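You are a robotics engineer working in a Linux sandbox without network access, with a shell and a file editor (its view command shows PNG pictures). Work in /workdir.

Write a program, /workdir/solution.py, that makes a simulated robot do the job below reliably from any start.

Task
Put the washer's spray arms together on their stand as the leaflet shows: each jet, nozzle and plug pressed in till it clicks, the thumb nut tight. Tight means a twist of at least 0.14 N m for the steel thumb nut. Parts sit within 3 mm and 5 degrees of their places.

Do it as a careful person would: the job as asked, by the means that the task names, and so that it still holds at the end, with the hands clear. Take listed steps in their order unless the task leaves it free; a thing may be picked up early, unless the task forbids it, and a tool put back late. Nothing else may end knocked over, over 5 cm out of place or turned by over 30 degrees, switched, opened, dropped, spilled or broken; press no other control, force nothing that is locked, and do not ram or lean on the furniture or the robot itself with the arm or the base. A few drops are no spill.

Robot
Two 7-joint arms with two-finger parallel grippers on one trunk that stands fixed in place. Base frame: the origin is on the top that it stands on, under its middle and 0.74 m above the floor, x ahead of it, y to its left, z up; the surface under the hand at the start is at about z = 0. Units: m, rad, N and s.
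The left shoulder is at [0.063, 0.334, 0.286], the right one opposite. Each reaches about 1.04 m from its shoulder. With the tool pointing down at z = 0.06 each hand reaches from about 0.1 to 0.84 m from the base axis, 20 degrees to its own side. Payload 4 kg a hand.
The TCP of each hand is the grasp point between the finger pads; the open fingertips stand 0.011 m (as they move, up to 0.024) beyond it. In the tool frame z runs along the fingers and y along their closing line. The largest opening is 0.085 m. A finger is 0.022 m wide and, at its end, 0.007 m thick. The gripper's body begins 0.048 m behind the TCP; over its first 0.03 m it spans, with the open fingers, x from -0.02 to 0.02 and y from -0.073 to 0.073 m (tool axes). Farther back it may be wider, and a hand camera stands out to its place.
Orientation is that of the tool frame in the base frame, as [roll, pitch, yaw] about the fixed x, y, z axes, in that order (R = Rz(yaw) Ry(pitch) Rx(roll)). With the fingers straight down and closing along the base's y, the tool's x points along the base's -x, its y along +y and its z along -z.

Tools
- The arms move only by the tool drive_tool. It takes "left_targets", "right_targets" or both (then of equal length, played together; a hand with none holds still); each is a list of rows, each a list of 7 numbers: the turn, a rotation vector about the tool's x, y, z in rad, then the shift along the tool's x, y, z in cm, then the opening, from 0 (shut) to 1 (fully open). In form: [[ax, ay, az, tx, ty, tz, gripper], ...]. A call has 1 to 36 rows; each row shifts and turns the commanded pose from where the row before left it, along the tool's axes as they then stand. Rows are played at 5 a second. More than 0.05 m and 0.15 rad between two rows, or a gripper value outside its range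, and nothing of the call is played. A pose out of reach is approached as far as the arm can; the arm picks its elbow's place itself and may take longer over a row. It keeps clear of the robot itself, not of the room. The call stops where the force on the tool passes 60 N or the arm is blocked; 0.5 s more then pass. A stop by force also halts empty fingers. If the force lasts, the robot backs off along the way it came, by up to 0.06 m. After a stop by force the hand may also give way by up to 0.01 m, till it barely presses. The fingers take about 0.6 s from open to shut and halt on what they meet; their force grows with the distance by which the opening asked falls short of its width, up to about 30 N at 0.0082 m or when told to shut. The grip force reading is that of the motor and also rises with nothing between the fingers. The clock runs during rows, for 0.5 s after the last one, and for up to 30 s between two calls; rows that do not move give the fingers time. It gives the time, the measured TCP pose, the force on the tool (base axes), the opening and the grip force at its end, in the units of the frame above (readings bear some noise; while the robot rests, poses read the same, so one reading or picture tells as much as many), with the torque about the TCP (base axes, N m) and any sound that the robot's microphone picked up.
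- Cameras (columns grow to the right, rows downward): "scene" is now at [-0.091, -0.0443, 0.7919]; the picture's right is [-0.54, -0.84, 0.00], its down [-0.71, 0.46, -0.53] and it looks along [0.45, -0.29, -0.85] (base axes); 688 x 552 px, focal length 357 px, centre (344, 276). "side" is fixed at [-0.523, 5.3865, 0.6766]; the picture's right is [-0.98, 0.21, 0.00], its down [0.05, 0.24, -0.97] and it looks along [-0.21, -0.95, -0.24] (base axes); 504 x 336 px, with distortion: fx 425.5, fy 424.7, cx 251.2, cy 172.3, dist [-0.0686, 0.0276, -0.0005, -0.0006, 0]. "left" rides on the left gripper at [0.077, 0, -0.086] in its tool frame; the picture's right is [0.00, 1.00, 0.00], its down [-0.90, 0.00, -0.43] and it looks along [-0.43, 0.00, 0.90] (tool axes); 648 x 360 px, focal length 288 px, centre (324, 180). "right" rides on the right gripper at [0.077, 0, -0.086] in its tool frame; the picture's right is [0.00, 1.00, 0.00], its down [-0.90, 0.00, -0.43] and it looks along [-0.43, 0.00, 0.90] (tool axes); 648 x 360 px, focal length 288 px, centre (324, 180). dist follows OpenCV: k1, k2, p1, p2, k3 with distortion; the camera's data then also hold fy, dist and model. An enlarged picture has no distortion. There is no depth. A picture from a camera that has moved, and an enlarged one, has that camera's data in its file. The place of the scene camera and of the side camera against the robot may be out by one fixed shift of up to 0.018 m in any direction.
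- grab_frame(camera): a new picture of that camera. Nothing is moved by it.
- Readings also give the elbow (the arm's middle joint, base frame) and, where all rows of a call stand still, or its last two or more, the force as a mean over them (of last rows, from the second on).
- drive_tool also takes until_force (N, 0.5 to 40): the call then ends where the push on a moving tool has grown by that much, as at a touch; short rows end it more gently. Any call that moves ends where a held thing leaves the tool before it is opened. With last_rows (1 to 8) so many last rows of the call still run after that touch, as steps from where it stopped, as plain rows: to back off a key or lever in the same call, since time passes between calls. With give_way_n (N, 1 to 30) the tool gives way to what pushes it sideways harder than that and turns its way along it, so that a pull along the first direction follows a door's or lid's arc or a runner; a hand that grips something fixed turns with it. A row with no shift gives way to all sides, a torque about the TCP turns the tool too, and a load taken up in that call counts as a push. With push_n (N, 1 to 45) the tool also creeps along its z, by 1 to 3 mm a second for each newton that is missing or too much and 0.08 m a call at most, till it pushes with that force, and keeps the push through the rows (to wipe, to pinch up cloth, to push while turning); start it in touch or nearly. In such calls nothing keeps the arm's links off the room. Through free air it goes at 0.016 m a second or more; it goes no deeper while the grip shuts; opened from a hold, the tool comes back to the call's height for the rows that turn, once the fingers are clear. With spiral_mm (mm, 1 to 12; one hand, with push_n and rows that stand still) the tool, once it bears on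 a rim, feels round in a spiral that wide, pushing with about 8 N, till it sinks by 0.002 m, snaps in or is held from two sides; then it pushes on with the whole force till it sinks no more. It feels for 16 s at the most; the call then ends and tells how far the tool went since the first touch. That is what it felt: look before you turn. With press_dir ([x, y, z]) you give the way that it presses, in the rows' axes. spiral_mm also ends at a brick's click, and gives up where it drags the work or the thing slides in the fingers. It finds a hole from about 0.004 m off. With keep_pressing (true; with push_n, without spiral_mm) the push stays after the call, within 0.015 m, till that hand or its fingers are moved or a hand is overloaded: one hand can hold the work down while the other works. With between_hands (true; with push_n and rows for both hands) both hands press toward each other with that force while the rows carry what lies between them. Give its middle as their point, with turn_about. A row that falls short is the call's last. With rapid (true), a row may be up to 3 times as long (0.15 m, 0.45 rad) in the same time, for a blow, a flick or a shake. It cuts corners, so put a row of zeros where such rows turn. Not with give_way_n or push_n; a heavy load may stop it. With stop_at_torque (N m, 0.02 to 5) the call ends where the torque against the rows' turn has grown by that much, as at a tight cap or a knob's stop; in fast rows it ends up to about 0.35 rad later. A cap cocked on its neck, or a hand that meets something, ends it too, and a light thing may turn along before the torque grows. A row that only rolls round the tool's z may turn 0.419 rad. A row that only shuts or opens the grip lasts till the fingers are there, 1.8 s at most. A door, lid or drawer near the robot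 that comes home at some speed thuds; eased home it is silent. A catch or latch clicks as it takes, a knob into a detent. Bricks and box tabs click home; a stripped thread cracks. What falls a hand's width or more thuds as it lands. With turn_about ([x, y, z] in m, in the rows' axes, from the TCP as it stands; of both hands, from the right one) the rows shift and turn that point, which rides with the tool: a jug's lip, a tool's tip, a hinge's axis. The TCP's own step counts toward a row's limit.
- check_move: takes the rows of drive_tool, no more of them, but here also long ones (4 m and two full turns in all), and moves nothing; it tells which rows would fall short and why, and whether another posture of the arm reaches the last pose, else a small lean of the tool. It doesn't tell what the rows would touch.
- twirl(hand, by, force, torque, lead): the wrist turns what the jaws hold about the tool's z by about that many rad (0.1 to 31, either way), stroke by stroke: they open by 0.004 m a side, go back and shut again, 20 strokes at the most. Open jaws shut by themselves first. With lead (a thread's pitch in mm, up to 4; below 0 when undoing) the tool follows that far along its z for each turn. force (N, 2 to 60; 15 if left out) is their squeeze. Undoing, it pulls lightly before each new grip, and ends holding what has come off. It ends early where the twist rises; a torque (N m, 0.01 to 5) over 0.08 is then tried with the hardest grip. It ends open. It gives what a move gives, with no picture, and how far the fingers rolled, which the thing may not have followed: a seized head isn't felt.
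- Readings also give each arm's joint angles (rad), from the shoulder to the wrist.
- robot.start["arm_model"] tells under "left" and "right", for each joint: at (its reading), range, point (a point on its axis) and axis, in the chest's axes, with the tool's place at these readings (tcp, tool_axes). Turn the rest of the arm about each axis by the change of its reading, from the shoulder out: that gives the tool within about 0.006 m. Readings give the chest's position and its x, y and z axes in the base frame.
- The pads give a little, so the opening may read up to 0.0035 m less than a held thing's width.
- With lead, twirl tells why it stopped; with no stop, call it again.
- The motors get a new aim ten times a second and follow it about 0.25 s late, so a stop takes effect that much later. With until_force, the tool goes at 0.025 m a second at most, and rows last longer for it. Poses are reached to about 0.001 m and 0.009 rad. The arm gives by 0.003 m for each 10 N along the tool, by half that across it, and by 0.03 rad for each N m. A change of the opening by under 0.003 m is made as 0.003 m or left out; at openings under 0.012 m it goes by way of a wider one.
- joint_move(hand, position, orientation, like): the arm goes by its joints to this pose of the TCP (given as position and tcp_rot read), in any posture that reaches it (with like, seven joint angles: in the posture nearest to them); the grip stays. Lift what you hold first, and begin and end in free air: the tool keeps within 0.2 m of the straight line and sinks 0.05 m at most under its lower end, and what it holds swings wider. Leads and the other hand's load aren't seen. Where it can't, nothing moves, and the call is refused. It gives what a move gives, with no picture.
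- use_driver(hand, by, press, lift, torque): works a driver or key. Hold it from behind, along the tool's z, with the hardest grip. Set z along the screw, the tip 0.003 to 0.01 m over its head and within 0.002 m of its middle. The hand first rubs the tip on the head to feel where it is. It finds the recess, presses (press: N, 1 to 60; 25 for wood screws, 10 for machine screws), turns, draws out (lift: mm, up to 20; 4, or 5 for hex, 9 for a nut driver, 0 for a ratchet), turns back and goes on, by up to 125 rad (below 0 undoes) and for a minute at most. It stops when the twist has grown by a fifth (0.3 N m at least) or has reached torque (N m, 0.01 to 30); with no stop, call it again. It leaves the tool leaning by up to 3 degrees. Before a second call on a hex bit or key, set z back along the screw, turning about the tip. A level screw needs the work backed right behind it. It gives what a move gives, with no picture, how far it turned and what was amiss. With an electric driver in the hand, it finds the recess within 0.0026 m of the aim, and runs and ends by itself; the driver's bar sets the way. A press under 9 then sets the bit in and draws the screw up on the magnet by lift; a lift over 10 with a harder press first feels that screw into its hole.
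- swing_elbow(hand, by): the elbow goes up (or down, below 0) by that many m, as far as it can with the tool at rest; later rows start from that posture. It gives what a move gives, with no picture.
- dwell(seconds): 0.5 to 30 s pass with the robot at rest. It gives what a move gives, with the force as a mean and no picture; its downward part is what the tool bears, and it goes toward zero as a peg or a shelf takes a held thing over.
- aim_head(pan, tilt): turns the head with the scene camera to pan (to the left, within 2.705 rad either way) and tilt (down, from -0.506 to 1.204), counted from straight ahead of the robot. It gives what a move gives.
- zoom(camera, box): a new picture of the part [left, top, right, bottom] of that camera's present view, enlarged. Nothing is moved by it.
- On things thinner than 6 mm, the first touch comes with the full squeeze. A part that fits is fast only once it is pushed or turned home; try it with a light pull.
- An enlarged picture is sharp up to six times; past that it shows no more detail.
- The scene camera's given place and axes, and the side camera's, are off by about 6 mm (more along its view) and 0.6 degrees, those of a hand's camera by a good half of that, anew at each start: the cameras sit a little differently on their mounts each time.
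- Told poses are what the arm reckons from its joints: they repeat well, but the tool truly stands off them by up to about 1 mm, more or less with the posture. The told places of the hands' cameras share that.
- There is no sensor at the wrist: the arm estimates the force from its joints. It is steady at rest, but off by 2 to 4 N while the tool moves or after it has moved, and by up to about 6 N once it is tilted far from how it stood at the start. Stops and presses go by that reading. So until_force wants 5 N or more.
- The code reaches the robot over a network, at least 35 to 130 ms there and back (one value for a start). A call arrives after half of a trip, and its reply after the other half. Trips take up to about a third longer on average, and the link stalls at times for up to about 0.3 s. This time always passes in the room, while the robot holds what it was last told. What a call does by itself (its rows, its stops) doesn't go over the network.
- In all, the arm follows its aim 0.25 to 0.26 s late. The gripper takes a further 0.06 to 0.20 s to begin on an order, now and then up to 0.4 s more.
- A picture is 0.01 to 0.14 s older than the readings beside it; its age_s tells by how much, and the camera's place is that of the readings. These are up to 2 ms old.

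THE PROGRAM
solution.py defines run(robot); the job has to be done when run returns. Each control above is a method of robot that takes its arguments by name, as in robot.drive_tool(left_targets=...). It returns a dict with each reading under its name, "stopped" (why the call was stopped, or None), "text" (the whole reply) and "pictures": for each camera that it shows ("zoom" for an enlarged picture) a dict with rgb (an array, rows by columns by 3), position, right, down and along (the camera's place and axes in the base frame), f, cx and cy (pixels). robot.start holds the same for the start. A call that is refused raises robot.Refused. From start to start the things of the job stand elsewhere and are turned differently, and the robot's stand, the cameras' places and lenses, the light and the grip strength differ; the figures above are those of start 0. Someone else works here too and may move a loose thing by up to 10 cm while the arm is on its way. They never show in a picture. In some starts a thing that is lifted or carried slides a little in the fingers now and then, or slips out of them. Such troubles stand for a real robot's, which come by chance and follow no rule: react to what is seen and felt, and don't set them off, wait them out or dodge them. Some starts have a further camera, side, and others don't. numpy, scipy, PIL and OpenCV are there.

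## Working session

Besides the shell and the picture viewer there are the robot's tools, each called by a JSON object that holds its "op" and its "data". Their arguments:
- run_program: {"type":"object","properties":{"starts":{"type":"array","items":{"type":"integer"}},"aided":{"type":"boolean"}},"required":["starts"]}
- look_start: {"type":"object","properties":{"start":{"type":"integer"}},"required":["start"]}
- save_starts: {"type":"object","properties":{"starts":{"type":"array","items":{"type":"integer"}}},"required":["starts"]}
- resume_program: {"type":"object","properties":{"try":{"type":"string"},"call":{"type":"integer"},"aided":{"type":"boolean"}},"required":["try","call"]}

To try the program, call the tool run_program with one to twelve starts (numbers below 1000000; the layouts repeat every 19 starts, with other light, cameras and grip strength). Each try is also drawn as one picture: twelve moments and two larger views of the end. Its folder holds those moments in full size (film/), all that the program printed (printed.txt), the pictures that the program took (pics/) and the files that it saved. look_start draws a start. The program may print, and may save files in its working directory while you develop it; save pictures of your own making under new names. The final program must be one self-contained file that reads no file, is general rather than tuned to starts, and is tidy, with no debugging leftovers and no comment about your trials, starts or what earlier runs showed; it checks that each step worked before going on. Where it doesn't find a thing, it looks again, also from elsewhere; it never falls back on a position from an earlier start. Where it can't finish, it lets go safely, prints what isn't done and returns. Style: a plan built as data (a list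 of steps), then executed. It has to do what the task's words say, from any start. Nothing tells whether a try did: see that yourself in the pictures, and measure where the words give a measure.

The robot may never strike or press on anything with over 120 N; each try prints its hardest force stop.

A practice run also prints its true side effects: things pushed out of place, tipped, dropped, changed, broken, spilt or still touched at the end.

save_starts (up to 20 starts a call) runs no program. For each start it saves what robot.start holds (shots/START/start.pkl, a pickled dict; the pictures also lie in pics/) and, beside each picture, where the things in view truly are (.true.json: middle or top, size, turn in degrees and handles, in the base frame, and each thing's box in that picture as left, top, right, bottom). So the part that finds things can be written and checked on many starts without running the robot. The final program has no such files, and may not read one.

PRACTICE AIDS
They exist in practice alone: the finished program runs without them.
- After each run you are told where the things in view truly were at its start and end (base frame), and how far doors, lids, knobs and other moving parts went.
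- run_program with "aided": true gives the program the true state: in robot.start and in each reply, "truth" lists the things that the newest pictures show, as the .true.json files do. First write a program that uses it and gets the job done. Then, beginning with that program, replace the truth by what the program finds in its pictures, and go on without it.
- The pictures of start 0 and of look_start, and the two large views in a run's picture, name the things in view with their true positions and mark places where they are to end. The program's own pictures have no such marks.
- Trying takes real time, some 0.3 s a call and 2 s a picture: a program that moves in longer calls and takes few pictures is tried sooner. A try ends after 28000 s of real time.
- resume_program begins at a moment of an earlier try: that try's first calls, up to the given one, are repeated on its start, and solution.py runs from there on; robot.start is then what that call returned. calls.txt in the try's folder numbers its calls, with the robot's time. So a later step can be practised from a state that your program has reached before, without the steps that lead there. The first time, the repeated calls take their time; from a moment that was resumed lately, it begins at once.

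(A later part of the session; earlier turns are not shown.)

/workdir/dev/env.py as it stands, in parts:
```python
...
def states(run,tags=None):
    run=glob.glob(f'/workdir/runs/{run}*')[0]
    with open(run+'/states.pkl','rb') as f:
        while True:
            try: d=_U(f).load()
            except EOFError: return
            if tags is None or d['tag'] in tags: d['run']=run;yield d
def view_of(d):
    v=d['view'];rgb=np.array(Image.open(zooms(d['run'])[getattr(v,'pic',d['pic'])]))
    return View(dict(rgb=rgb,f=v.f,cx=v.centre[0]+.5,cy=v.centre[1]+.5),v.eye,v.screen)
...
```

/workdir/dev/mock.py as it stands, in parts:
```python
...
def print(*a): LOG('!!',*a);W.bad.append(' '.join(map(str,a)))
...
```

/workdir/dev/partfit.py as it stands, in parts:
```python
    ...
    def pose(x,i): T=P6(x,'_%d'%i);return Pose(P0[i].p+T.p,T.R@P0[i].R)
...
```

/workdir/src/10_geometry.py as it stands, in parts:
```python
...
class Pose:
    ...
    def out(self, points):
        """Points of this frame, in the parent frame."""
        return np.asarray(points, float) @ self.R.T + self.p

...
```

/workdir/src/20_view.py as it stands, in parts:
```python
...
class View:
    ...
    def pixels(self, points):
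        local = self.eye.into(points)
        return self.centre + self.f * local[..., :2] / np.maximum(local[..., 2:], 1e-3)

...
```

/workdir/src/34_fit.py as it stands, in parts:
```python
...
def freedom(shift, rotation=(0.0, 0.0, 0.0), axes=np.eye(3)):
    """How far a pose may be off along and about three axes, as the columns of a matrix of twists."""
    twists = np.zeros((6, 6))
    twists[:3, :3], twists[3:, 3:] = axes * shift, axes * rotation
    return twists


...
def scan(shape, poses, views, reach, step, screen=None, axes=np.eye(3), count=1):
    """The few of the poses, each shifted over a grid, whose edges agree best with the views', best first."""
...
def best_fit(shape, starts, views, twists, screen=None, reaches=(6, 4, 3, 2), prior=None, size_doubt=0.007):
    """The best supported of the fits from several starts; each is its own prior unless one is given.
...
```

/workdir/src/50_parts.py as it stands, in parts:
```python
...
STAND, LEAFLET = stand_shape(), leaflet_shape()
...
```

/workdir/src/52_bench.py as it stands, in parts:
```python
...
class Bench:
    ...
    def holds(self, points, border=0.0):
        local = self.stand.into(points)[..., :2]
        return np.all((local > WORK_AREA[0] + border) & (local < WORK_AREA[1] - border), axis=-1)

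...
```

```bash
cd /workdir && cat src/34_fit.py | sed -n 1,120p | grep -n "^def \|^Fit\|namedtuple" ; cat > /tmp/d13.py <<'P'
exec(open('dev/env.py').read())
seen=set()
for d in states('057_start54',('survey',)):
    v=d['view'];pic=getattr(v,'pic',d['pic'])
    b=d['bench'];L=b.stand*b.leaflet
    pts=L.out(np.array([(0,y,.006) for y in np.linspace(-.21,.21,22)]))
    view=view_of(d)
    share=view.holds(view.pixels(pts)).mean()
    if share<.15: continue
    starts=scan(LEAFLET,[L],[view],(0.015,0.0,0),0.001,count=3)
    r=best_fit(LEAFLET,starts,[view],freedom((0.005,0.005,0.0003),(0.001,0.002,0.015)),reaches=(6,4,3,2))
    print(pic,'eye',np.round(view.eye.p*1000),'share %.2f'%share,'sup %.2f seen %.2f'%(r.support,r.seen),np.round(r.pose.p*1000,1),'%.1f'%math.degrees(r.pose.yaw))
P
python3 /tmp/d13.py
```

```text
3:Fit = namedtuple("Fit", "pose support seen state")
6:def freedom(shift, rotation=(0.0, 0.0, 0.0), axes=np.eye(3)):
13:def twisted(pose, twist):
17:def visible_edges(shape, pose, view, screen):
33:def edge_candidates(view, pixels, normals, reach):
47:def fit(sights, pose, twists, screen=None, start=None, reaches=(8, 4, 3, 2)):
81:def lattice(reach, step, axes=np.eye(3)):
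87:def scan(shape, poses, views, reach, step, screen=None, axes=np.eye(3), count=1):
111:def best_fit(shape, starts, views, twists, screen=None, reaches=(6, 4, 3, 2), prior=None, size_doubt=0.007):
6 eye [ 477. -126.  450.] share 0.68 sup 0.98 seen 0.68 [ 577.9 -148.8   -0. ] 0.2
7 eye [ 477. -126.  450.] share 0.77 sup 0.98 seen 0.76 [ 577.8 -148.8    0. ] 0.2
19 eye [283. -20. 358.] share 0.36 sup 1.00 seen 0.30 [ 574.8 -148.    -0. ] 0.5
81 eye [ 564. -298.  132.] share 0.27 sup 0.99 seen 0.28 [ 579.4 -150.4   -0. ] 0.1
100 eye [ 502. -282.  169.] share 0.32 sup 1.00 seen 0.26 [ 584.7 -149.7   -0. ] 0.6
101 eye [ 521. -281.  174.] share 0.32 sup 1.00 seen 0.26 [ 584.7 -149.7   -0. ] 0.6
104 eye [ 414. -310.  360.] share 0.77 sup 0.97 seen 0.70 [ 578.4 -149.1    0. ] 0.3
107 eye [ 482. -101.  360.] share 0.59 sup 1.00 seen 0.59 [ 578.  -148.5   -0.1] 0.2
108 eye [ 482. -101.  360.] share 0.77 sup 0.99 seen 0.77 [ 577.9 -148.5    0. ] 0.2
109 eye [ 500. -228.  172.] share 0.18 sup 1.00 seen 0.14 [ 579.8 -149.7   -0. ] 0.2
114 eye [ 523. -276.  166.] share 0.32 sup 0.99 seen 0.12 [ 578.9 -149.7   -0. ] 0.6
115 eye [ 539. -275.  172.] share 0.27 sup 0.96 seen 0.15 [ 582.  -149.7   -0. ] 1.3
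116 eye [ 530. -274.  166.] share 0.27 sup 0.64 seen 0.13 [ 590.4 -149.7   -0. ] 1.4
117 eye [ 473. -202.  358.] share 0.82 sup 0.68 seen 0.77 [ 578.1 -150.5   -0. ] 1.4
118 eye [ 473. -202.  358.] share 0.55 sup 0.69 seen 0.57 [ 578.5 -150.5    0. ] 1.2
119 eye [ 492. -287.  156.] share 0.27 sup 0.66 seen 0.23 [ 591.3 -149.7   -0. ] 1.2
120 eye [ 474. -202.  358.] share 0.82 sup 0.60 seen 0.77 [ 578.6 -150.4   -0.1] 0.4
121 eye [ 474. -202.  358.] share 0.55 sup 0.97 seen 0.57 [ 581.8 -150.    -0. ] 1.5
122 eye [ 497. -373.  117.] share 0.32 sup 0.80 seen 0.26 [ 584.4 -149.7   -0. ] 1.0
123 eye [ 512. -287.  360.] share 0.41 sup 0.99 seen 0.37 [ 585.9 -150.4    0. ] 1.2
124 eye [ 512. -287.  360.] share 0.32 sup 0.98 seen 0.24 [ 585.9 -149.7    0. ] 1.2
125 eye [ 599. -383.  360.] share 0.23 sup 0.98 seen 0.23 [ 585.5 -149.9    0. ] 1.2
126 eye [ 599. -383.  360.] share 0.23 sup 0.98 seen 0.23 [ 585.3 -149.9    0. ] 1.2
127 eye [ 598. -182.  360.] share 0.55 sup 0.92 seen 0.55 [ 590. -151.   -0.] 1.3
128 eye [ 598. -182.  360.] share 0.55 sup 0.98 seen 0.53 [ 585.5 -149.1    0. ] 1.3
129 eye [ 493. -246.  156.] share 0.27 sup 0.93 seen 0.22 [ 582.9 -149.8   -0. ] 1.8
130 eye [ 473. -202.  357.] share 0.82 sup 0.67 seen 0.74 [ 587.5 -149.     0. ] 1.1
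131 eye [ 473. -202.  357.] share 0.55 sup 0.96 seen 0.56 [ 582.  -150.1   -0. ] 1.5
132 eye [ 546. -246.  170.] share 0.27 sup 0.68 seen 0.18 [ 590.3 -149.8   -0. ] 1.5
133 eye [ 450. -242.   75.] share 0.32 sup 0.58 seen 0.26 [ 578.9 -149.7   -0. ] 1.0
134 eye [ 532. -245.  173.] share 0.32 sup 0.71 seen 0.23 [ 590.4 -149.7   -0. ] 1.4
135 eye [ 473. -202.  358.] share 0.82 sup 0.57 seen 0.77 [ 578.2 -150.    -0.1] 0.4
136 eye [ 473. -202.  358.] share 0.55 sup 0.90 seen 0.56 [ 581.6 -150.     0.1] 1.6
137 eye [ 444. -241.   68.] share 0.27 sup 0.64 seen 0.22 [ 574.7 -149.7   -0. ] 0.9
138 eye [ 483. -402.  360.] share 0.77 sup 0.97 seen 0.76 [ 582.4 -149.3    0. ] 1.2
140 eye [ 528. -245.  166.] share 0.27 sup 0.63 seen 0.13 [ 590.6 -149.7   -0. ] 1.5
141 eye [ 514. -244.  167.] share 0.27 sup 0.70 seen 0.22 [ 591.3 -149.7   -0. ] 1.3
142 eye [ 474. -202.  358.] share 0.82 sup 0.56 seen 0.77 [ 579.  -150.3   -0.1] 0.4
143 eye [ 474. -202.  358.] share 0.55 sup 0.96 seen 0.56 [ 582.7 -149.9   -0. ] 1.6
144 eye [ 530. -246.  166.] share 0.27 sup 0.66 seen 0.15 [ 591.1 -149.7   -0. ] 1.5
145 eye [ 497. -328.  116.] share 0.27 sup 0.85 seen 0.24 [ 585.5 -149.7   -0. ] 1.2
146 eye [ 483. -401.  360.] share 0.77 sup 0.60 seen 0.76 [ 579.3 -152.2   -0. ] 1.4
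148 eye [ 514. -254.  166.] share 0.27 sup 0.70 seen 0.23 [ 591.5 -149.7   -0. ] 1.5
149 eye [ 473. -202.  358.] share 0.82 sup 0.55 seen 0.77 [ 578.7 -150.2   -0.1] 0.4
150 eye [ 473. -202.  358.] share 0.55 sup 0.90 seen 0.56 [ 582.5 -149.9    0.1] 1.6
151 eye [ 488. -358.   72.] share 0.55 sup 0.94 seen 0.46 [ 586.4 -149.7   -0. ] 0.9
152 eye [ 482. -402.  361.] share 0.77 sup 0.97 seen 0.76 [ 583.  -148.8    0. ] 1.4
154 eye [ 573. -208.  180.] share 0.18 sup 0.99 seen 0.15 [ 584.9 -149.7   -0. ] 1.4
163 eye [224. -99. 420.] share 0.45 sup 1.00 seen 0.40 [ 586.3 -151.     0. ] 1.2
165 eye [ 565. -477.  420.] share 0.59 sup 0.96 seen 0.55 [ 583.2 -151.9   -0. ] 1.4
177 eye [ 124. -205.  418.] share 0.18 sup 0.89 seen 0.13 [ 581.3 -149.7   -0. ] 1.0
179 eye [ 493. -255.  156.] share 0.27 sup 0.99 seen 0.23 [ 590.8 -149.8   -0. ] 2.0
180 eye [ 474. -202.  357.] share 0.82 sup 0.45 seen 0.74 [ 584.8 -149.2    0. ] 0.2
181 eye [ 474. -202.  357.] share 0.55 sup 0.69 seen 0.54 [ 589.  -151.5   -0. ] 1.1
182 eye [ 514. -255.  167.] share 0.27 sup 0.69 seen 0.23 [ 591.1 -149.7   -0. ] 1.5
183 eye [ 530. -253.  165.] share 0.27 sup 0.67 seen 0.15 [ 591.  -149.7   -0. ] 1.6
184 eye [ 474. -201.  357.] share 0.82 sup 0.58 seen 0.77 [ 578.6 -150.6   -0.1] 0.6
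185 eye [ 474. -201.  357.] share 0.59 sup 0.58 seen 0.59 [ 578.1 -150.9    0. ] 1.8
187 eye [ 384. -120.  357.] share 0.59 sup 0.72 seen 0.53 [ 589.6 -149.8    0.1] 1.1
188 eye [ 689. -413.  360.] share 0.59 sup 0.97 seen 0.58 [ 583.9 -152.8   -0.1] 1.3
190 eye [ 494. -263.  157.] share 0.27 sup 1.00 seen 0.23 [ 590.4 -149.8   -0. ] 1.9
193 eye [458. 254. 244.] share 0.18 sup 0.39 seen 0.07 [ 582.8 -149.7    0. ] 0.5
202 eye [374.  24. 246.] share 0.23 sup 0.99 seen 0.25 [ 584.7 -147.7    0. ] 1.9
203 eye [ 447. -528.  253.] share 0.91 sup 0.96 seen 0.84 [ 586.6 -150.3   -0.1] 1.5
204 eye [ 447. -528.  253.] share 0.23 sup 0.99 seen 0.29 [ 586.5 -148.9   -0. ] 1.6
219 eye [ 495. -263.  157.] share 0.27 sup 0.37 seen 0.22 [ 584.7 -149.7   -0. ] 0.4
220 eye [ 474. -203.  358.] share 0.82 sup 0.59 seen 0.77 [ 582.4 -149.3   -0.1] 0.7
221 eye [ 474. -203.  358.] share 0.55 sup 0.51 seen 0.57 [ 582.4 -149.3    0. ] 0.5
222 eye [ 474. -103.  358.] share 0.59 sup 0.52 seen 0.59 [ 581.6 -150.7   -0. ] 0.4
223 eye [ 474. -103.  358.] share 0.77 sup 0.43 seen 0.73 [ 590.3 -149.3   -0. ] 0.4
224 eye [ 498. -382.  360.] share 0.23 sup 0.99 seen 0.26 [ 588.4 -149.4   -0. ] 1.3
225 eye [ 498. -382.  360.] share 0.23 sup 0.37 seen 0.25 [ 570.4 -149.6    0. ] -1.6
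230 eye [ 309. -221.  280.] share 0.45 sup 0.56 seen 0.37 [ 589.2 -148.3    0. ] 0.1
241 eye [477.  -7. 279.] share 0.23 sup 0.99 seen 0.25 [ 588.1 -150.5    0. ] 1.6
243 eye [ 312. -402.  280.] share 0.18 sup 0.99 seen 0.13 [ 585.5 -149.4   -0. ] 1.5
262 eye [ 528. -142.  277.] share 0.64 sup 0.41 seen 0.57 [ 583.4 -150.8   -0. ] 0.4
263 eye [ 528. -142.  277.] share 0.36 sup 1.00 seen 0.28 [ 587.6 -151.2   -0. ] 1.8
271 eye [424. 233. 332.] share 0.45 sup 0.94 seen 0.38 [ 587.  -148.4    0. ] 1.4
275 eye [ 409. -494.  331.] share 0.23 sup 0.98 seen 0.26 [ 585.2 -149.1   -0. ] 1.6
284 eye [ 501. -310.  332.] share 0.64 sup 0.97 seen 0.55 [ 585.8 -150.8   -0. ] 1.6
285 eye [ 501. -310.  332.] share 0.64 sup 0.98 seen 0.63 [ 586.3 -147.8    0. ] 1.6
286 eye [ 517. -605.  332.] share 0.50 sup 0.94 seen 0.49 [ 585.9 -148.1    0. ] 1.6
292 eye [492. 131. 327.] share 0.50 sup 0.57 seen 0.44 [ 586.9 -148.5    0. ] 1.6
293 eye [492. 131. 327.] share 0.50 sup 0.63 seen 0.44 [ 587.3 -148.5    0. ] 1.7
```

```bash
cd /workdir && sed -n 81,120p src/34_fit.py && cat dev/ed.py && cat src/72_planner.py
```

```text
def lattice(reach, step, axes=np.eye(3)):
    """Shifts on a grid that reaches so far along each of three axes."""
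    ticks_along = [step * np.arange(-math.floor(r / step + 0.5), math.floor(r / step + 0.5) + 1) for r in reach]
    return np.stack(np.meshgrid(*ticks_along), -1).reshape(-1, 3) @ axes.T


def scan(shape, poses, views, reach, step, screen=None, axes=np.eye(3), count=1):
    """The few of the poses, each shifted over a grid, whose edges agree best with the views', best first."""
    shifts, found = lattice(reach, step, axes), []
    for pose in poses:
        scores, total = np.zeros(len(shifts)), 1e-9
        for view in views:
            points, _, normals, weights, _ = visible_edges(shape, pose, view, screen)
            if len(points) < 4:
                continue
            stride = math.ceil(len(points) / 200)
            points, normals, weights = points[::stride], normals[::stride], stride * weights[::stride]
            field, scale = view.edge_field(step / view.pixel_size(points.mean(0)))
            pixels = (view.pixels(points + shifts[:, None]) + 0.5) * scale - 0.5
            doubled = np.column_stack([normals[:, 0] ** 2 - normals[:, 1] ** 2, 2 * normals[:, 0] * normals[:, 1]])
            samples = view.sample(field, pixels, cv2.BORDER_CONSTANT)
            scores += np.einsum("kni,ni->k", samples, doubled * weights[:, None])
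            total += weights.sum()
        for _ in range(count):
            best = scores.argmax()
            found.append((scores[best] / total, pose.shifted(shifts[best])))
            scores[np.linalg.norm(shifts - shifts[best], axis=1) < 2.5 * step] = -1e9
    return [pose for _, pose in sorted(found, key=lambda entry: -entry[0])[:count]]


def best_fit(shape, starts, views, twists, screen=None, reaches=(6, 4, 3, 2), prior=None, size_doubt=0.007):
    """The best supported of the fits from several starts; each is its own prior unless one is given.
    How large a shape looks tells little of its distance, so a shift along the line of sight is fitted and left out."""
    sights, fits = [(shape, view) for view in views], []
    for start in starts:
        blur = np.concatenate([size_doubt * (start.p - views[0].eye.p), np.zeros(3)])
        result = fit(sights, prior or start, np.column_stack([twists, blur]), screen, start, reaches)
        fits.append(result._replace(pose=result.pose.shifted(-blur[:3] * result.state[-1])))
    return max(fits, key=lambda result: result.support * math.sqrt(min(result.seen, 0.5))
               * math.exp(-0.02 * result.state @ result.state if prior else 0.0))
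import os
def _p(p): return p if os.path.exists(p) else '/workdir/src/%s.py'%p
def sub(p,a,b):
    p=_p(p);s=open(p).read();assert a in s,(p,a);open(p,'w').write(s.replace(a,b))
def between(p,a,b,new):
    p=_p(p);s=open(p).read();i=s.index(a);j=s.index(b,i) if b else len(s);open(p,'w').write(s[:i]+new+s[j:])
# ---------------------------------------------------------------- choosing arms, grasps and poses

HOVER_GAP, BRUSH = 0.008, 0.002
DROP = 0.012  # how high over the table a part may be let go
SWEEP_LEANS = (0.0, 0.15, -0.15, 0.4, -0.4, 0.6, -0.6, -0.72, 0.8, 1.0, 1.15)
ROUNDABOUT = 20.0  # the cost of a berth from which a part has to be moved once more

# The tool goes straight from `hover` to `pose` with the fingers at `opening`; from the hover its camera sees `watch`.
# It then takes the thing by a grasp, or else sweeps it along a way. The other hand has to bear on the point `brace`.
Move = namedtuple("Move", "cost arm pose hover opening watch thing grasp way brace", defaults=((), *[None] * 4))


def seat_hover(seat):
    """How high over its seat a part is held to be lined up."""
    return seat.kind.stem + HOVER_GAP if seat.kind.form == "peg" else SPINDLE_TOP + 0.02 - seat.pose.p[2]


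def laid_out(kind, spot):
    """The ways in which a part may be laid down at a spot."""
    if kind.form == "peg":
        return [Thing(kind, resting(kind, spot, heading(angle), 0.0)) for angle in YAWS[::2]]
    if kind.form == "bar":
        return [Thing(kind, flat_pose(*spot[:2], angle)) for angle in YAWS[::2]]
    return [Thing(kind, resting(kind, spot, axis, 0.0)) for axis in ((UP, -UP) if kind is NUT else (UP,))]


def tipped(held, width):
    """A thin ring that is held on edge, or a nut that is held upside down, is let go part way tipped over, and falls
    flat by itself. Gives the part as it will lie then, in the tool's frame."""
    if held.kind in (RING, BUSH) and abs(held.axis[0]) > 0.9:
        return swivelled(held, width, math.copysign(0.8, held.axis[0]))
    if held.kind is NUT and held.axis[2] > 0:
        fallen = swivelled(held, width, math.copysign(1.15, held.axis[0]))
        return Thing(NUT, fallen.pose.shifted(-0.008 * fallen.axis))
    return held


def held_by(move):
    """The thing that a move takes, in the tool's frame; a plain ring's upper end is the one toward the hand."""
    kind, pose = move.thing.kind, move.pose.inverse() * move.grasp.lie
    is_upside_down = kind in (RING, SLEEVE, BUSH) and pose.R[2, 2] > 0
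    return Thing(kind, pose * Pose((0.0, 0.0, kind.height), about_y(math.pi)) if is_upside_down else pose)


def manner(move):
    """A key that is the same for all moves after which an arm holds a part alike."""
    held = held_by(move)
    return move.arm, *np.round(20 * held.axis), *np.round(500 * held.pose.p)


class Planner:
    """Ranks the moves that are possible on the bench as it is known now, with the other arm at home or on post."""

    def __init__(self, bench, arms, shunned, extra=()):
        self.bench, self.shunned, self.extra = bench, shunned, list(extra)
        self.arms = [arm for arm in arms if arm.is_calibrated and arm.post is None]
        self.feet = [arm.foot for arm in arms]
        self.obstacles = {arm: arm.obstacles(arm.other.resting_body(), extra) for arm in arms}
        self.seat_costs = {}

    def journey(self, arm, pose):
        distance, angle = arm.pose.apart(pose)
        return 0.6 * min(distance, 0.3) + 0.25 * min(angle, 0.6) + 0.05 * angle + 0.4 * (not arm.other.is_parked)

    def strain(self, move, obstacles=None):
        """What a move costs by its nearness to things and to the joints' ends; None if it cannot be made."""
        arm, (for_hand, for_links) = move.arm, obstacles or self.obstacles[move.arm]
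        ease = arm.ease(move.pose, for_links)
        if ease < 0.06 or hand_gap(move.pose, move.opening, for_hand) < 0.0003:
            return None
        ease, gap = min(ease, arm.ease(move.hover, for_links)), 0.005
        if ease < 0.06 or len(move.watch) and for_hand.hide(move.hover.out(arm.mount.p), move.watch).any():
            return None
        lifted = move.pose.shifted(0.005 * unit(move.hover.p - move.pose.p))
        for pose in [lifted] + straight(lifted, move.hover, 0.012):
            gap = min(gap, hand_gap(pose, move.opening, for_hand))
            if gap < 0.0003:
                return None
        failures = sum(one.arm is arm and one.pose.is_near(move.pose, 0.02, 0.1) for one in self.shunned)
        return 3 * max(0.0, 0.4 - ease) + 200 * (0.005 - gap) + 1.5 * failures if failures < 3 else None

    def ranked(self, moves, strain=None):
        """The possible ones of the moves, the cheapest first; each is examined only when it may be next."""
        waiting = []
        for number, move in enumerate(sorted(moves, key=lambda move: move.cost)):
            while waiting and waiting[0][0] <= move.cost:
                yield heapq.heappop(waiting)[-1]
            extra = (strain or self.strain)(move)
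            if extra is not None:
                heapq.heappush(waiting, (move.cost + extra, number, move._replace(cost=move.cost + extra)))
        yield from (entry[-1] for entry in sorted(waiting))

    def best(self, moves, strain=None):
        return next((move for move in self.ranked(moves, strain)
                     if move.brace is None or move.arm.other.post or any(self.bracings(move))), None)

    # fitting

    def brace(self, seat):
        """Where the light rinse arm has to be held down, if a push on the seat would tip it over its saddle."""
        outward, saddle = (seat.pose.p - self.bench.stand.p) * LEVEL, SADDLES[1][0] / 1000
        if seat.kind is NOZZLE and np.linalg.norm(outward) > saddle:
            return seat.pose.p - outward - saddle * unit(outward)
        return None

    def seatings(self, arm, held, width, seat, from_here=True):
        """Moves that bring a held part to its seat. A peg that is already in the hand may go in a little aslant."""
        kind, tool, tip = seat.kind, held.pose.inverse(), Pose(-seat.kind.stem * UP)
        if held.axis[2] > (-0.98 if kind is NUT else -0.5):
            return
        turns = (0.0, math.pi) if kind.form == "bar" else YAWS - yaw_and_lean(tool)[0] - seat.pose.yaw
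        slants = (0.0, 0.07, -0.07) if kind.form == "peg" and from_here else (0.0,)
        watch = seat.pose.out([0.004 * heading(a) + 0.0015 * UP for a in YAWS[::6]]) if kind.form == "peg" else ()
        for angle, slant in itertools.product(turns, slants):
            goal = seat.pose * flat_pose(0, 0, angle) * tip * Pose(R=turn(slant * tool.R[:, 1])) * tip.inverse()
            pose, short = placing(held, width, goal.raised(0.25 * kind.stem), seat.pose.p[2])
            if short < (0.75 * kind.stem - 0.003 if kind.form == "peg" else 0.004):
                hover = (goal * tool).raised(seat_hover(seat))
                cost = self.journey(arm, hover) + 30 * abs(slant) if from_here else 0.0
                yield Move(cost, arm, pose, hover, width + 0.007, watch, brace=self.brace(seat))

    def seat_cost(self, move, seat):
        """What it costs to fit a part that was taken by this move; None if that cannot be done."""
        key = manner(move)
        if key not in self.seat_costs:
            best = self.best(self.seatings(move.arm, held_by(move), move.grasp.width, seat, from_here=False))
            self.seat_costs[key] = best and best.cost
        return self.seat_costs[key]

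    def touches(self, arms, point):
        """Moves that set the shut fingers just over a point."""
        for arm, yaw, lean in itertools.product(arms, YAWS, (0.0, 0.35, -0.35, 0.7, -0.7)):
            axes = tool_axes(yaw, lean)
            tip = (-np.sign(lean) * (PAD_HALF_WIDTH - 0.001), 0.0, fingertip(0.0))
            pose = Pose(point + 0.002 * UP - axes @ tip, axes)
            hover = pose.raised(0.024)
            yield Move(self.journey(arm, hover) + 1.5 * abs(lean), arm, pose, hover, 0.0)

    def presses(self, peg, seat):
        """Moves that set the shut fingers on the head of a peg that stands in its hole."""
        top = peg.pose.out((0.0, 0.0, peg.kind.height))
        touches = self.touches(self.arms, top)
        return [move._replace(watch=[top + 0.002 * UP], brace=self.brace(seat)) for move in touches]

    def bracings(self, move):
        """The moves by which the other hand can bear on the work during a move, the cheapest first."""
        worker = [solid for pose in (move.hover, move.pose) for solid in move.arm.body(pose, move.opening)]
        obstacles = move.arm.other.obstacles(moved(worker, Pose(), 0.015), self.extra)
        return self.ranked(self.touches([move.arm.other], move.brace), lambda touch: self.strain(touch, obstacles))

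    def turnings(self, seat):
        """Moves that set the open fingers round the nut."""
        width = 2 * seat.kind.radius
        for arm, yaw in itertools.product(self.arms, YAWS):
            pose = Pose(seat.pose.p, tool_axes(yaw)).raised(0.004 + fingertip(width))
            yield Move(self.journey(arm, pose), arm, pose, pose.raised(0.036), width + 0.014)

    def viewings(self, seat):
        """Moves from which a camera shows a seat on the spindle."""
        for arm, yaw, lean in itertools.product(self.arms, YAWS, (-0.2, -0.4)):
            pose = Pose(seat.pose.p, tool_axes(yaw, lean)).at_height(SPINDLE_TOP + 0.04)
            watch = [seat.middle + (seat.kind.radius + 0.003) * heading(yaw)]
            yield Move(self.journey(arm, pose), arm, pose, pose, arm.opening, watch)

    # taking and laying down

    def picks(self, thing, source=all_grasps, from_here=True):
        """Moves that take a thing by the grasps of a source."""
        watch = [(*thing.middle[:2], thing.points[:, 2].max() + 0.001)]
        rise, gaps = 0.09 if thing.kind.form == "bar" else 0.035, ((0.0, 0.012), (0.3, 0.007))
        for grasp in source(thing, self.bench.footing(thing)):
            hovers = [(0.0, grasp.pose.raised(rise))]
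            if grasp.pose.R[2, 2] > -0.95:
                hovers.append((0.3, grasp.pose.shifted(-(rise + 0.01) * grasp.pose.R[:, 2])))
            for arm, (slanted, hover), (narrow, gap) in itertools.product(self.arms, hovers, gaps):
                cost = grasp.cost + slanted + narrow + (self.journey(arm, hover) if from_here else 0.0)
                yield Move(cost, arm, grasp.pose, hover, grasp.width + gap, watch, thing, grasp)

    def direct_pick(self, things, seat, from_here=True):
        """The best move that takes one of the things in such a way that it can be fitted at once."""
        def strain(move):
            costs = [self.seat_cost(move, seat)]
            costs += [self.strain(move)] if costs[0] is not None else []
            return None if None in costs else sum(costs)

        return self.best([move for thing in things for move in self.picks(thing, fitting_grasps, from_here)], strain)

    def berths(self, seat, origin):
        """Free places on the table, each with the cost of going by it, where a part lies well to be fitted."""
        bench, kind, goal = self.bench, seat.kind, seat.pose.p
        solids = Solids(bench.solids() + self.extra + self.feet)
        spots = bench.stand.out(Chart(WORK_AREA[0] + 0.1, WORK_AREA[1] - 0.1, 0.04).points(0.0).reshape(-1, 3))
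        spots = spots[solids.distances(spots).min(0) > 0.045]
        detours = np.linalg.norm(spots - origin, axis=1) + 1.3 * np.linalg.norm(spots - goal, axis=1)
        found = []
        for index in np.argsort(detours):
            for thing in laid_out(kind, spots[index]):
                if solids.clearance(thing.points) > 0.025 and bench.holds(thing.points, 0.05).all():
                    pick = self.direct_pick([thing], seat, from_here=False)
                    found.append(((pick.cost if pick else ROUNDABOUT) + 2 * detours[index], thing))
            if sum(cost < ROUNDABOUT for cost, _ in found) > (25 if kind.form == "washer" else 90):
                break
        return found

    def shut_in(self, kind):
        """The loose parts of a kind that lie too close to the extra solids to be taken with ease."""
        near = [thing for thing in self.bench.of_kind(kind) if Solids(self.extra).clearance(thing.points, 0, 0.1) < 0.1]
        picks = [self.best(self.picks(thing, from_here=False)) for thing in near]
        return [thing for thing, pick in zip(near, picks) if pick is None or pick.cost > 0.8]

    def layings(self, arm, held, width, berths, start, drop=DROP):
        """Moves that lay a held part down at one of the berths, letting go no more than `drop` over it."""
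        fallen, turns = tipped(held, width), YAWS[::3] if held.kind.form == "washer" else [0.0]
        for cost, berth in berths:
            goals = rolled(held, berth.pose) if berth.is_lying else [berth.pose * flat_pose(0, 0, a) for a in turns]
            for goal in goals:
                pose, short = placing(fallen if berth.axis[2] > 0.9 else held, width, goal.raised(0.0003), 0.0)
                if short < drop:
                    yield Move(cost + 0.15 * start.apart(pose)[1] + 600 * short, arm, pose, pose.raised(0.03),
                               width + 0.01, (), Thing(held.kind, goal))

    def shifting_pick(self, things, berths, source=all_grasps):
        """The best move that takes one of the things in such a way that it can be laid down at a berth; where that
        can be, right down and at a berth from which it can be fitted."""
        ranked = self.ranked(move for thing in things for move in self.picks(thing, source))
        handy = [berth for berth in berths if berth[0] < ROUNDABOUT]
        for moves, usable, drop in zip(itertools.tee(ranked, 3), (handy, handy, berths), (0.003, DROP, DROP)):
            tried = set()
            for move in moves:
                if manner(move) not in tried:
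                    if self.best(self.layings(move.arm, held_by(move), move.grasp.width, usable, move.pose, drop)):
                        return move
                    tried.add(manner(move))
        return None

    def free_ways(self, thing):
        """The ways along which a thing, which this planner does not know of, may be pushed to where it can be taken."""
        solids = Solids(self.bench.solids() + self.extra + self.feet)
        body = thing.points[thing.points[:, 2] > thing.foot + 0.003]
        least = min(0.0, solids.clearance(body) - 0.001)
        for angle in YAWS[::2]:
            for length in np.arange(0.015, 0.15, 0.015):
                after = Thing(thing.kind, thing.pose.shifted(length * heading(angle)))
                if solids.clearance(body + length * heading(angle)) < least or not self.bench.holds(after.middle):
                    break
                if length > 0.025 and solids.clearance(after.points + 0.01 * UP) > 0.008:
                    if any(self.strain(move) is not None for move in self.picks(after, from_here=False)):
                        yield (length + 0.015) * heading(angle)
                        break

    def sweeps(self, thing, ways):
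        """Moves that set the shut fingers behind a thing, to push it along one of the ways; best with a flat side,
        and along or across a thing that can roll."""
        level, top, fingers = self.bench.level_under(thing), thing.points[:, 2].max(), hand_balls(0)[0][0]
        middle = (thing.points.min(0) + thing.points.max(0)) / 2
        for yaw, lean in itertools.product(YAWS, SWEEP_LEANS):
            over = pinch(middle, level + 0.002, yaw, lean, 0.0)
            tips = over.out(fingers)
            tips = tips[tips[:, 2] < top + 0.002]
            for way, aside in itertools.product(ways, (0.0, 0.007, -0.007)):
                along, across = unit(way), cross(UP, unit(way))
                foremost = tips[tips @ along > (tips @ along).max() - 0.003].mean(0)
                pose = over.shifted(((thing.points @ along).min() - (tips @ along).max() - 0.004) * along
                                    + ((middle - foremost) @ across + aside) * across)
                skew = abs(math.sin(2 * (yaw - math.atan2(way[1], way[0]))))
                veer = abs(2 * (thing.axis @ along) * (thing.axis @ across))
                cost = 20 * np.linalg.norm(way) + abs(lean) + 50 * abs(aside) + 2 * skew + 4 * veer
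                hovers = pose.raised(0.035), pose.shifted(-0.045 * pose.R[:, 2])
                for arm, hover in itertools.product(self.arms, hovers):
                    yield Move(cost + self.journey(arm, hover), arm, pose, hover, 0.0, [(*middle[:2], top + 0.001)],
                               thing, way=way)

    def freeing_sweep(self, thing):
        """The best move that pushes a thing which no grasp reaches to where one does."""
        with self.bench.without(thing):
            others = Planner(self.bench, self.arms, self.shunned, self.extra)
            ways = list(others.free_ways(thing))

        def strain(move):
            end, (for_hand, for_links) = move.pose.shifted(move.way), others.obstacles[move.arm]
            is_free = all(hand_gap(pose, 0.0, for_hand) > 0.0005 for pose in straight(move.pose, end, 0.008))
            return self.strain(move) if is_free and move.arm.ease(end, for_links) > 0.06 else None

        return self.best(self.sweeps(thing, ways), strain)

    def brushing(self):
        """A planner that lets the hand brush what stands round a thing."""
        planner = copy.copy(self)
        planner.obstacles = {
            arm: (Solids([solid._replace(margin=solid.margin / 2 - BRUSH) for solid in for_hand.members]), for_links)
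            for arm, (for_hand, for_links) in self.obstacles.items()}
        return planner

    def way_out(self, things, berths):
        """The best move that gets one of the things out of a tight spot: a pick, or else a sweep."""
        small = [thing for thing in things if thing.kind.form != "bar"]
        return (self.shifting_pick(things, berths) or self.shifting_pick(small, berths, tight_grasps)
                or self.brushing().shifting_pick(small, berths, tight_grasps)
                or next(filter(None, map(self.freeing_sweep, small)), None))
```

```bash
cd /workdir && cat dev/hooks.py dev/stop.py; cat src/90_plan.py
```

```text
# development hooks: log and state dumps
import pickle, time, io, builtins, traceback, os
np.set_printoptions(precision=1, suppress=True, linewidth=200)
STOP_AT = RESUME = ONLY = None
class _G: n = 0; log = None; robot = None; arms = []; truth = None; fitter = None; clock = 0; t0 = 0; cpu = 0; pic = -1
def LOG(*a):
    builtins.print('#%d %.0fs' % (_G.n, _G.clock), *a, file=_G.log); _G.log.flush()
def print(*a):
    builtins.print('#%d' % _G.n, *a); LOG('!!', *a)
class _Proxy:
    def __init__(s, r): s.r = r; s.start = r.start; s.Refused = r.Refused
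    def __getattr__(s, name):
        def f(**k):
            try: r = getattr(s.r, name)(**k)
            except s.Refused as e: LOG('REFUSED', name, e); raise
            _G.n += 1; _G.clock = r.get('clock', _G.clock)
            if r.get('truth') is not None and r.get('pictures'): _G.truth = r['truth']
            if name == 'zoom': _G.pic += 1
            ex = [l for l in r['text'].split('\n') if not any(l.startswith(p) for p in ('clock', 'left_', 'right_', 'chest', 'head', 'right joints', 'left joints'))]
            if name == 'check_move':
                if 'fall short' in r['text']: LOG('check', r['text'][:200])
            elif name != 'zoom' and (ex or name not in ('drive_tool', 'joint_move')): LOG('>>', name, {a: b for a, b in k.items() if 'targets' not in a}, ex)
            return r
        return f
class _P(pickle.Pickler):
    def persistent_id(s, o):
        if isinstance(o, Kind): return ('kind', o.name)
        if isinstance(o, type) and globals().get(o.__name__) is o and o.__name__ != 'Rotation': return ('cls', o.__name__)
        if isinstance(o, _Proxy) or isinstance(o, np.ndarray) and o.ndim == 3 and o.size > 100000: return ('none', 0)
def dump(tag, **state):
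    with open('states.pkl', 'ab') as f: _P(f).dump(dict(tag=tag, n=_G.n, pic=_G.pic, truth=_G.truth, **state))
def bare(view):
    v = copy.copy(view); v.fields = {}; v.rgb = v.smooth = v.log = None; return v
def true_of(kind, p):
    T = [t for t in _G.truth or [] if t['name'].split()[-1] == kind.name.split()[-1] and (kind.form != 'bar' or kind.name in t['name'])]
    if not T: return ''
    t = min(T, key=lambda t: np.linalg.norm(t['centre'] - p)); return 'true %s tilt %s yaw %s' % ((np.array(t['centre']) - p) * 1000, t['tilt'], t['yaw'])
def centre(kind, pose): return pose.out((0, 0, (kind.height + .006 * (kind is WASH_ARM) - kind.stem) / 2))
def wrap_(owner, name, after=None, before=None):
    old = owner[name] if isinstance(owner, dict) else getattr(owner, name)
    def new(*a, **k):
        if before: before(*a, **k)
        t = time.process_time(); r = old(*a, **k)
        if after: after(r, time.process_time() - t, *a, **k)
        return r
    if isinstance(owner, dict): owner[name] = new
    else: setattr(owner, name, new)
def pose_txt(p): y, l = yaw_and_lean(p); return '%s yaw %.0f lean %.0f' % (p.p * 1000, math.degrees(y), math.degrees(l))
def fit_txt(r): return 'sup %.2f seen %.2f size %.1f' % (r.support, r.seen, r.state[-1] * .7)
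def _hold(r, t, arm, view, *x):
    d = arm.held.pose.inverse() * r.pose; k = arm.held.kind
    LOG('  hold pic', _G.pic, fit_txt(r), 'moved', (r.pose.p - arm.held.pose.p) * 1000, np.degrees(turn_of(r.pose.R @ arm.held.pose.R.T)), true_of(k, centre(k, arm.pose * r.pose)))
    dump('hold', view=bare(view), arm=arm, result=r)
def _seat(r, t, bench, view, seat):
    LOG('  seat pic', _G.pic, fit_txt(r), 'shift', (r.pose.p - seat.pose.p) * 1000, 'yaw %.2f' % math.degrees(wrap(r.pose.yaw - seat.pose.yaw)))
    dump('seat', view=bare(view), bench=bench, seat=seat, result=r)
def _seated(r, t, bench, view, seat, most):
    LOG('  seated pic', _G.pic, fit_txt(r[0]), 'height %.1f' % (1000 * r[2]), 'tilt %.1f' % math.degrees(math.acos(min(1, r[0].pose.R[2, 2]))), true_of(seat.kind, centre(seat.kind, seat.pose)))
    dump('seated', view=bare(view), bench=bench, seat=seat, most=most, result=r)
wrap_(globals(), 'measure_hold', _hold); wrap_(globals(), 'measure_seat', _seat); wrap_(globals(), 'measure_seated', _seated)
wrap_(globals(), 'camera_mount', lambda r, t, p: LOG('mount', (r[0].p - CAMERA_MOUNT.p) * 1000, 'sup %.2f' % r[1]))
wrap_(Arm, 'look', lambda r, t, *a: setattr(r, 'pic', _G.pic))
def _take_in(s, sought=None, focus=None): dump("survey", view=bare(s.view), bench=s.bench, focus=focus, sought=sought)
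def _took(r, t, s, sought=None, focus=None):
    extra = ''
    if focus:
        c = [x for x in s.bench.of_kind(focus.kind) if np.linalg.norm(x.middle - focus.middle) < .03]
        extra = ['m%.2f %s %s' % (x.merit, (x.middle - focus.middle) * 1000, true_of(x.kind, centre(x.kind, x.pose))) for x in c]
    LOG('  survey pic', _G.pic, '%.1fs' % t, 'loose', len(s.bench.loose), 'boards', len(s.bench.boards), extra)
wrap_(Survey, 'take_in', _took, _take_in)
wrap_(Arm, 'travel', lambda r, t, a, goal, *x, **k: (t > 1.5 or not r or _G.far) and LOG(' travel', a.side, r, pose_txt(goal), '%.1fs' % t), lambda a, goal, *x, **k: setattr(_G, 'far', not a.pose.is_near(goal, .02, .2)))
wrap_(Arm, 'feel', lambda r, t, a, goal, *x: LOG(' feel short %.1f' % (1000 * r), 'F', a.force, 'w %.1f' % (1000 * a.width)))
_bd = Arm.bear_down
def _bear(a, point, course, steering):
    trace, p0 = [], a.measured().out(point)
    try:
        for sunk, load in _bd(a, point, course, steering):
            d = (a.measured().out(point) - p0) * 1000
            trace.append('%.1f:%.0f' % (1000 * sunk, load) + ('(%.1f,%.1f)' % tuple(d[:2]) if np.hypot(*d[:2]) > 1 else '')); yield sunk, load
    finally: LOG(' bear', a.side, ' '.join(trace[1:]))
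Arm.bear_down = _bear
def _sl(a, goal, step=0):
    import sys
    f = sys._getframe(2)
    if f.f_code.co_name == 'press' and 'felt' in f.f_locals: LOG(' felt %.1f' % (1000 * f.f_locals['felt']))
wrap_(Arm, 'slide', None, _sl)
wrap_(Fitter, 'grip', lambda r, t, f, m: LOG(' gripped', m.thing.kind.name, "%.2f" % yaw_and_lean(m.pose)[1], 'cost %.2f' % m.cost, 'w %.1f' % (1000 * m.arm.width)))
wrap_(Fitter, 'lay_down', lambda r, t, f, a, b: LOG(' laid down', f.bench.stand.into(f.bench.loose[-1].middle) * 1000))
wrap_(Planner, 'berths', lambda r, t, *a: LOG(' berths', len(r), '%.1fs' % t))
for _n in ('insert', 'thread'): wrap_(Fitter, _n, lambda r, t, *a: LOG(' lowered height', r and round(1000 * r, 1)))
wrap_(Fitter, 'sound', lambda r, t, f, a, s: LOG(' sound', r and a.pose.R[:, 1] @ (r.p - a.pose.p) * 1000, r and (r.p - a.pose.p) * 1000))
wrap_(Fitter, 'depth_in_hole', lambda r, t, f, a, s: LOG(' depth %.1f of %.1f' % (1000 * r, 1000 * s)))
wrap_(Fitter, 'twirl', lambda r, t, f, a, *x: LOG(' twirl', a.measured().p * 1000, a.joints, a.reading('elbow'), r['stopped']))
wrap_(Fitter, 'sweep', lambda r, t, f, m: LOG(' swept', m.thing.kind.name, m.way, pose_txt(m.pose)))
def _search(s, kind, count=1, near=None):
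    LOG(' search', kind.name, count, near)
    if time.time() - _G.t0 > LIMIT: raise SystemExit
    if near is None:
        _G.full += 1
        if _G.full > FULL_SEARCHES: raise SystemExit
_G.full = 0; FULL_SEARCHES = 4
wrap_(Scout, 'search', None, _search)
def _step(job, step):
    f = _G.fitter = job.fitter; LOG('STEP', step.what, step.arguments[0][1:4] if step.action is Job.fit else '', 'real %.0f cpu %.0f' % (time.time() - _G.t0, time.process_time()))
    if STOP_AT == -1 and step.action is Job.make_room: dump('step', fitter=f, seat=None); raise SystemExit
    if step.action is Job.fit:
        dump('step', fitter=f, seat=job.seats[step.arguments[0]])
        if STOP_AT is not None and len(f.bench.fitted) >= STOP_AT: raise SystemExit
    if time.time() - _G.t0 > LIMIT: raise SystemExit
LIMIT = 12000
wrap_(globals(), 'carry_out', None, _step)
wrap_(globals(), 'find_bench', lambda r, t, v: LOG('bench', r and (r.stand.p * 1000, r.leaflet.p * 1000), v.eye.p * 1000))
def _surveyed(r, t, s, wanted):
    b = s.bench; LOG('stand', b.stand.p * 1000, 'yaw %.2f' % math.degrees(b.stand.yaw), 'leaflet', b.leaflet.p * 1000)
    LOG('found', [(k.name.split()[-1], ['%.2f' % x.merit for x in b.of_kind(k)]) for k in KINDS]); dump('surveyed', scout=s)
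    print('counts', [len(b.of_kind(k)) for k in KINDS], len(b.boards))
wrap_(Scout, 'survey', _surveyed)
class _U(pickle.Unpickler):
    def persistent_load(s, k): return None if k[0] == 'none' else globals()[k[1]] if k[0] == 'cls' else next(x for x in KINDS if x.name == k[1])
def _resume(robot):
    import glob
    with open(glob.glob('/workdir/runs/%s*' % RESUME[0])[0] + '/states.pkl', 'rb') as f:
        while True:
            d = _U(f).load()
            if d['tag'] in ('step', 'surveyed') and d['n'] == RESUME[1]: break
    _G.pic = len(robot.start['pictures']) - 1 if 'zoom' in robot.start['pictures'] else -1
    _G.n = d['n']; old = d.get('fitter'); scout = old.scout if old else d['scout']
    for a in scout.arms: a.robot = robot
    job = Job.__new__(Job); job.robot, job.arms = robot, scout.arms
    job.scout = Scout(scout.bench, scout.arms); f = job.fitter = Fitter(scout.bench, scout.arms, job.scout)
    job.seats = {p: Thing(p.kind, f.bench.stand * flat_pose(p.x / 1000, p.y / 1000, p.yaw, p.z / 1000)) for p in LEAFLET_ORDER}
    job.scout.calibrate()
    for i, step in enumerate(s for s in PLAN if s.action is Job.fit):
        if (ONLY is None or i in ONLY) and not any(np.linalg.norm(job.seats[step.arguments[0]].pose.p - t.pose.p) < .001 for t in f.bench.fitted):
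            if not carry_out(job, step): break
    carry_out(job, LAST_STEP)
_run = run
def run(robot):
    _G.log = open('log.txt', 'w'); _G.t0 = time.time()
    _G.robot = _Proxy(robot)
    try: _resume(_G.robot) if RESUME else _run(_G.robot)
    except SystemExit: pass
    except Exception: LOG(traceback.format_exc()); raise
    finally: LOG('END real %.0f cpu %.0f' % (time.time() - _G.t0, time.process_time()))
STOP_AT = None
# ---------------------------------------------------------------- the job

# A part, and its seat in the stand's frame: x, y and z in mm, and its turn.
Place = namedtuple("Place", "kind x y z yaw", defaults=(0.0,))

LEAFLET_ORDER = [
    Place(RING, 0, 0, 24),
    Place(WASH_ARM, 0, 0, 34, math.pi / 2),
    *[Place(kind, 0, side * y, 52) for kind, y in ((BLUE_JET, 55), (BLUE_JET, 90), (ORANGE_JET, 122), (PLUG, 154))
      for side in (1, -1)],
    Place(SLEEVE, 0, 0, 58),
    Place(RINSE_ARM, 0, 0, 80),
    *[Place(NOZZLE, side * x, 0, 96) for x in (58, 106) for side in (1, -1)],
    Place(BUSH, 0, 0, 96),
    Place(NUT, 0, 0, 104),
]

# Where a hand goes to look for the stand: the share of its reach that it keeps, its height, and the x that it looks at.
LOOKOUTS = ((1.0, 0.44, 0.47), (0.85, 0.5, 0.53), (1.0, 0.5, 0.42), (0.75, 0.42, 0.5))


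def lookout(arm, share, height, ahead):
    place = arm.chain.shoulder + share * (arm.pose.p - arm.chain.shoulder)
    return Pose(place, tool_axes(0.0, 0.21 + math.atan2(ahead - place[0], height + 0.1))).at_height(height)


class Job:
    """The things that a step of the plan can do. Each raises a Setback if it has not worked."""

    def __init__(self, robot):
        self.robot, readings = robot, dict(robot.start)
        self.arms = [Arm(robot, side, readings) for side in ("left", "right")]
        for arm, other in zip(self.arms, self.arms[::-1]):
            arm.other = other
        self.has_head_view = "head pan, tilt" in readings
        self.lookouts = itertools.cycle([(arm, lookout(arm, *place)) for place in LOOKOUTS for arm in self.arms])
        self.scout = self.fitter = self.seat = None
        self.seats = {}

    def next_overview(self):
        """First the view of the head's camera, if there is a head; then those of the hands, from high up."""
        if self.has_head_view:
            self.has_head_view, picture = False, self.robot.start["pictures"]["scene"]
            screen = Solids([solid for arm in self.arms for solid in arm.body() + [arm.foot]])
            return View(picture, told_pose(picture), screen)
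        arm, pose = next(self.lookouts)
        if arm.bench:
            arm.travel(pose)
        else:
            arm.drive(straight(arm.pose, pose))
        return arm.look((0.0, 0.0, *FRAME))

    def find_stand(self):
        bench = find_bench(self.next_overview())
        if bench is None:
            raise Setback("the stand does not show in this view")
        for arm in self.arms:
            arm.take_bench(bench)
        self.scout = Scout(bench, self.arms)
        if not self.scout.place_stand():
            raise Setback("the hands' cameras do not show the stand")
        self.fitter = Fitter(bench, self.arms, self.scout)
        for place in LEAFLET_ORDER:
            pose = flat_pose(place.x / 1000, place.y / 1000, place.yaw, place.z / 1000)
            self.seats[place] = Thing(place.kind, bench.stand * pose)

    def find_parts(self):
        self.scout.survey([place.kind for place in LEAFLET_ORDER])
        self.scout.calibrate()

    def make_room(self, kind):
        seats = list(self.seats.values())
        last = max(number for number, seat in enumerate(seats) if seat.kind is kind)
        self.seat = seats[last]
        self.fitter.free(self.seat, solids_of(seats[:last]))

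    def fit(self, place):
        self.seat = self.seats[place]
        self.fitter.fit_part(self.seat)

    def withdraw(self):
        if self.fitter is None:
            return
        self.fitter.let_go(self.seat)
        for arm in sorted(self.arms, key=lambda arm: arm.pose.p[2]):
            if not (arm.park() or arm.travel(arm.pose.at_height(0.3))):
                raise Setback(f"the {arm.side} arm finds no way out of the work")


Step = namedtuple("Step", "what action arguments attempts is_needed", defaults=((), 4, True))

PLAN = [
    Step("find the stand", Job.find_stand, attempts=9),
    Step("find the parts", Job.find_parts),
    *[Step(f"keep the {kind.name} within reach", Job.make_room, (kind,), is_needed=False) for kind in KINDS[3:]],
    *[Step(f"fit the {place.kind.name}", Job.fit, (place,), attempts=12) for place in LEAFLET_ORDER],
]
LAST_STEP = Step("take the hands away", Job.withdraw)


def carry_out(job, step):
    """Try a step till it works. Tells whether it did."""
    for _ in range(step.attempts):
        try:
            step.action(job, *step.arguments)
            return True
        except Setback as setback:
            print(f"{step.what}: {setback}")
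    return False


def run(robot):
    job, undone = Job(robot), list(PLAN)
    while undone and (carry_out(job, undone[0]) or not undone[0].is_needed):
        undone.pop(0)
    if not carry_out(job, LAST_STEP):
        undone.append(LAST_STEP)
    print("Not done: " + "; ".join(step.what for step in undone) if undone else "The spray arms are put together.")
```

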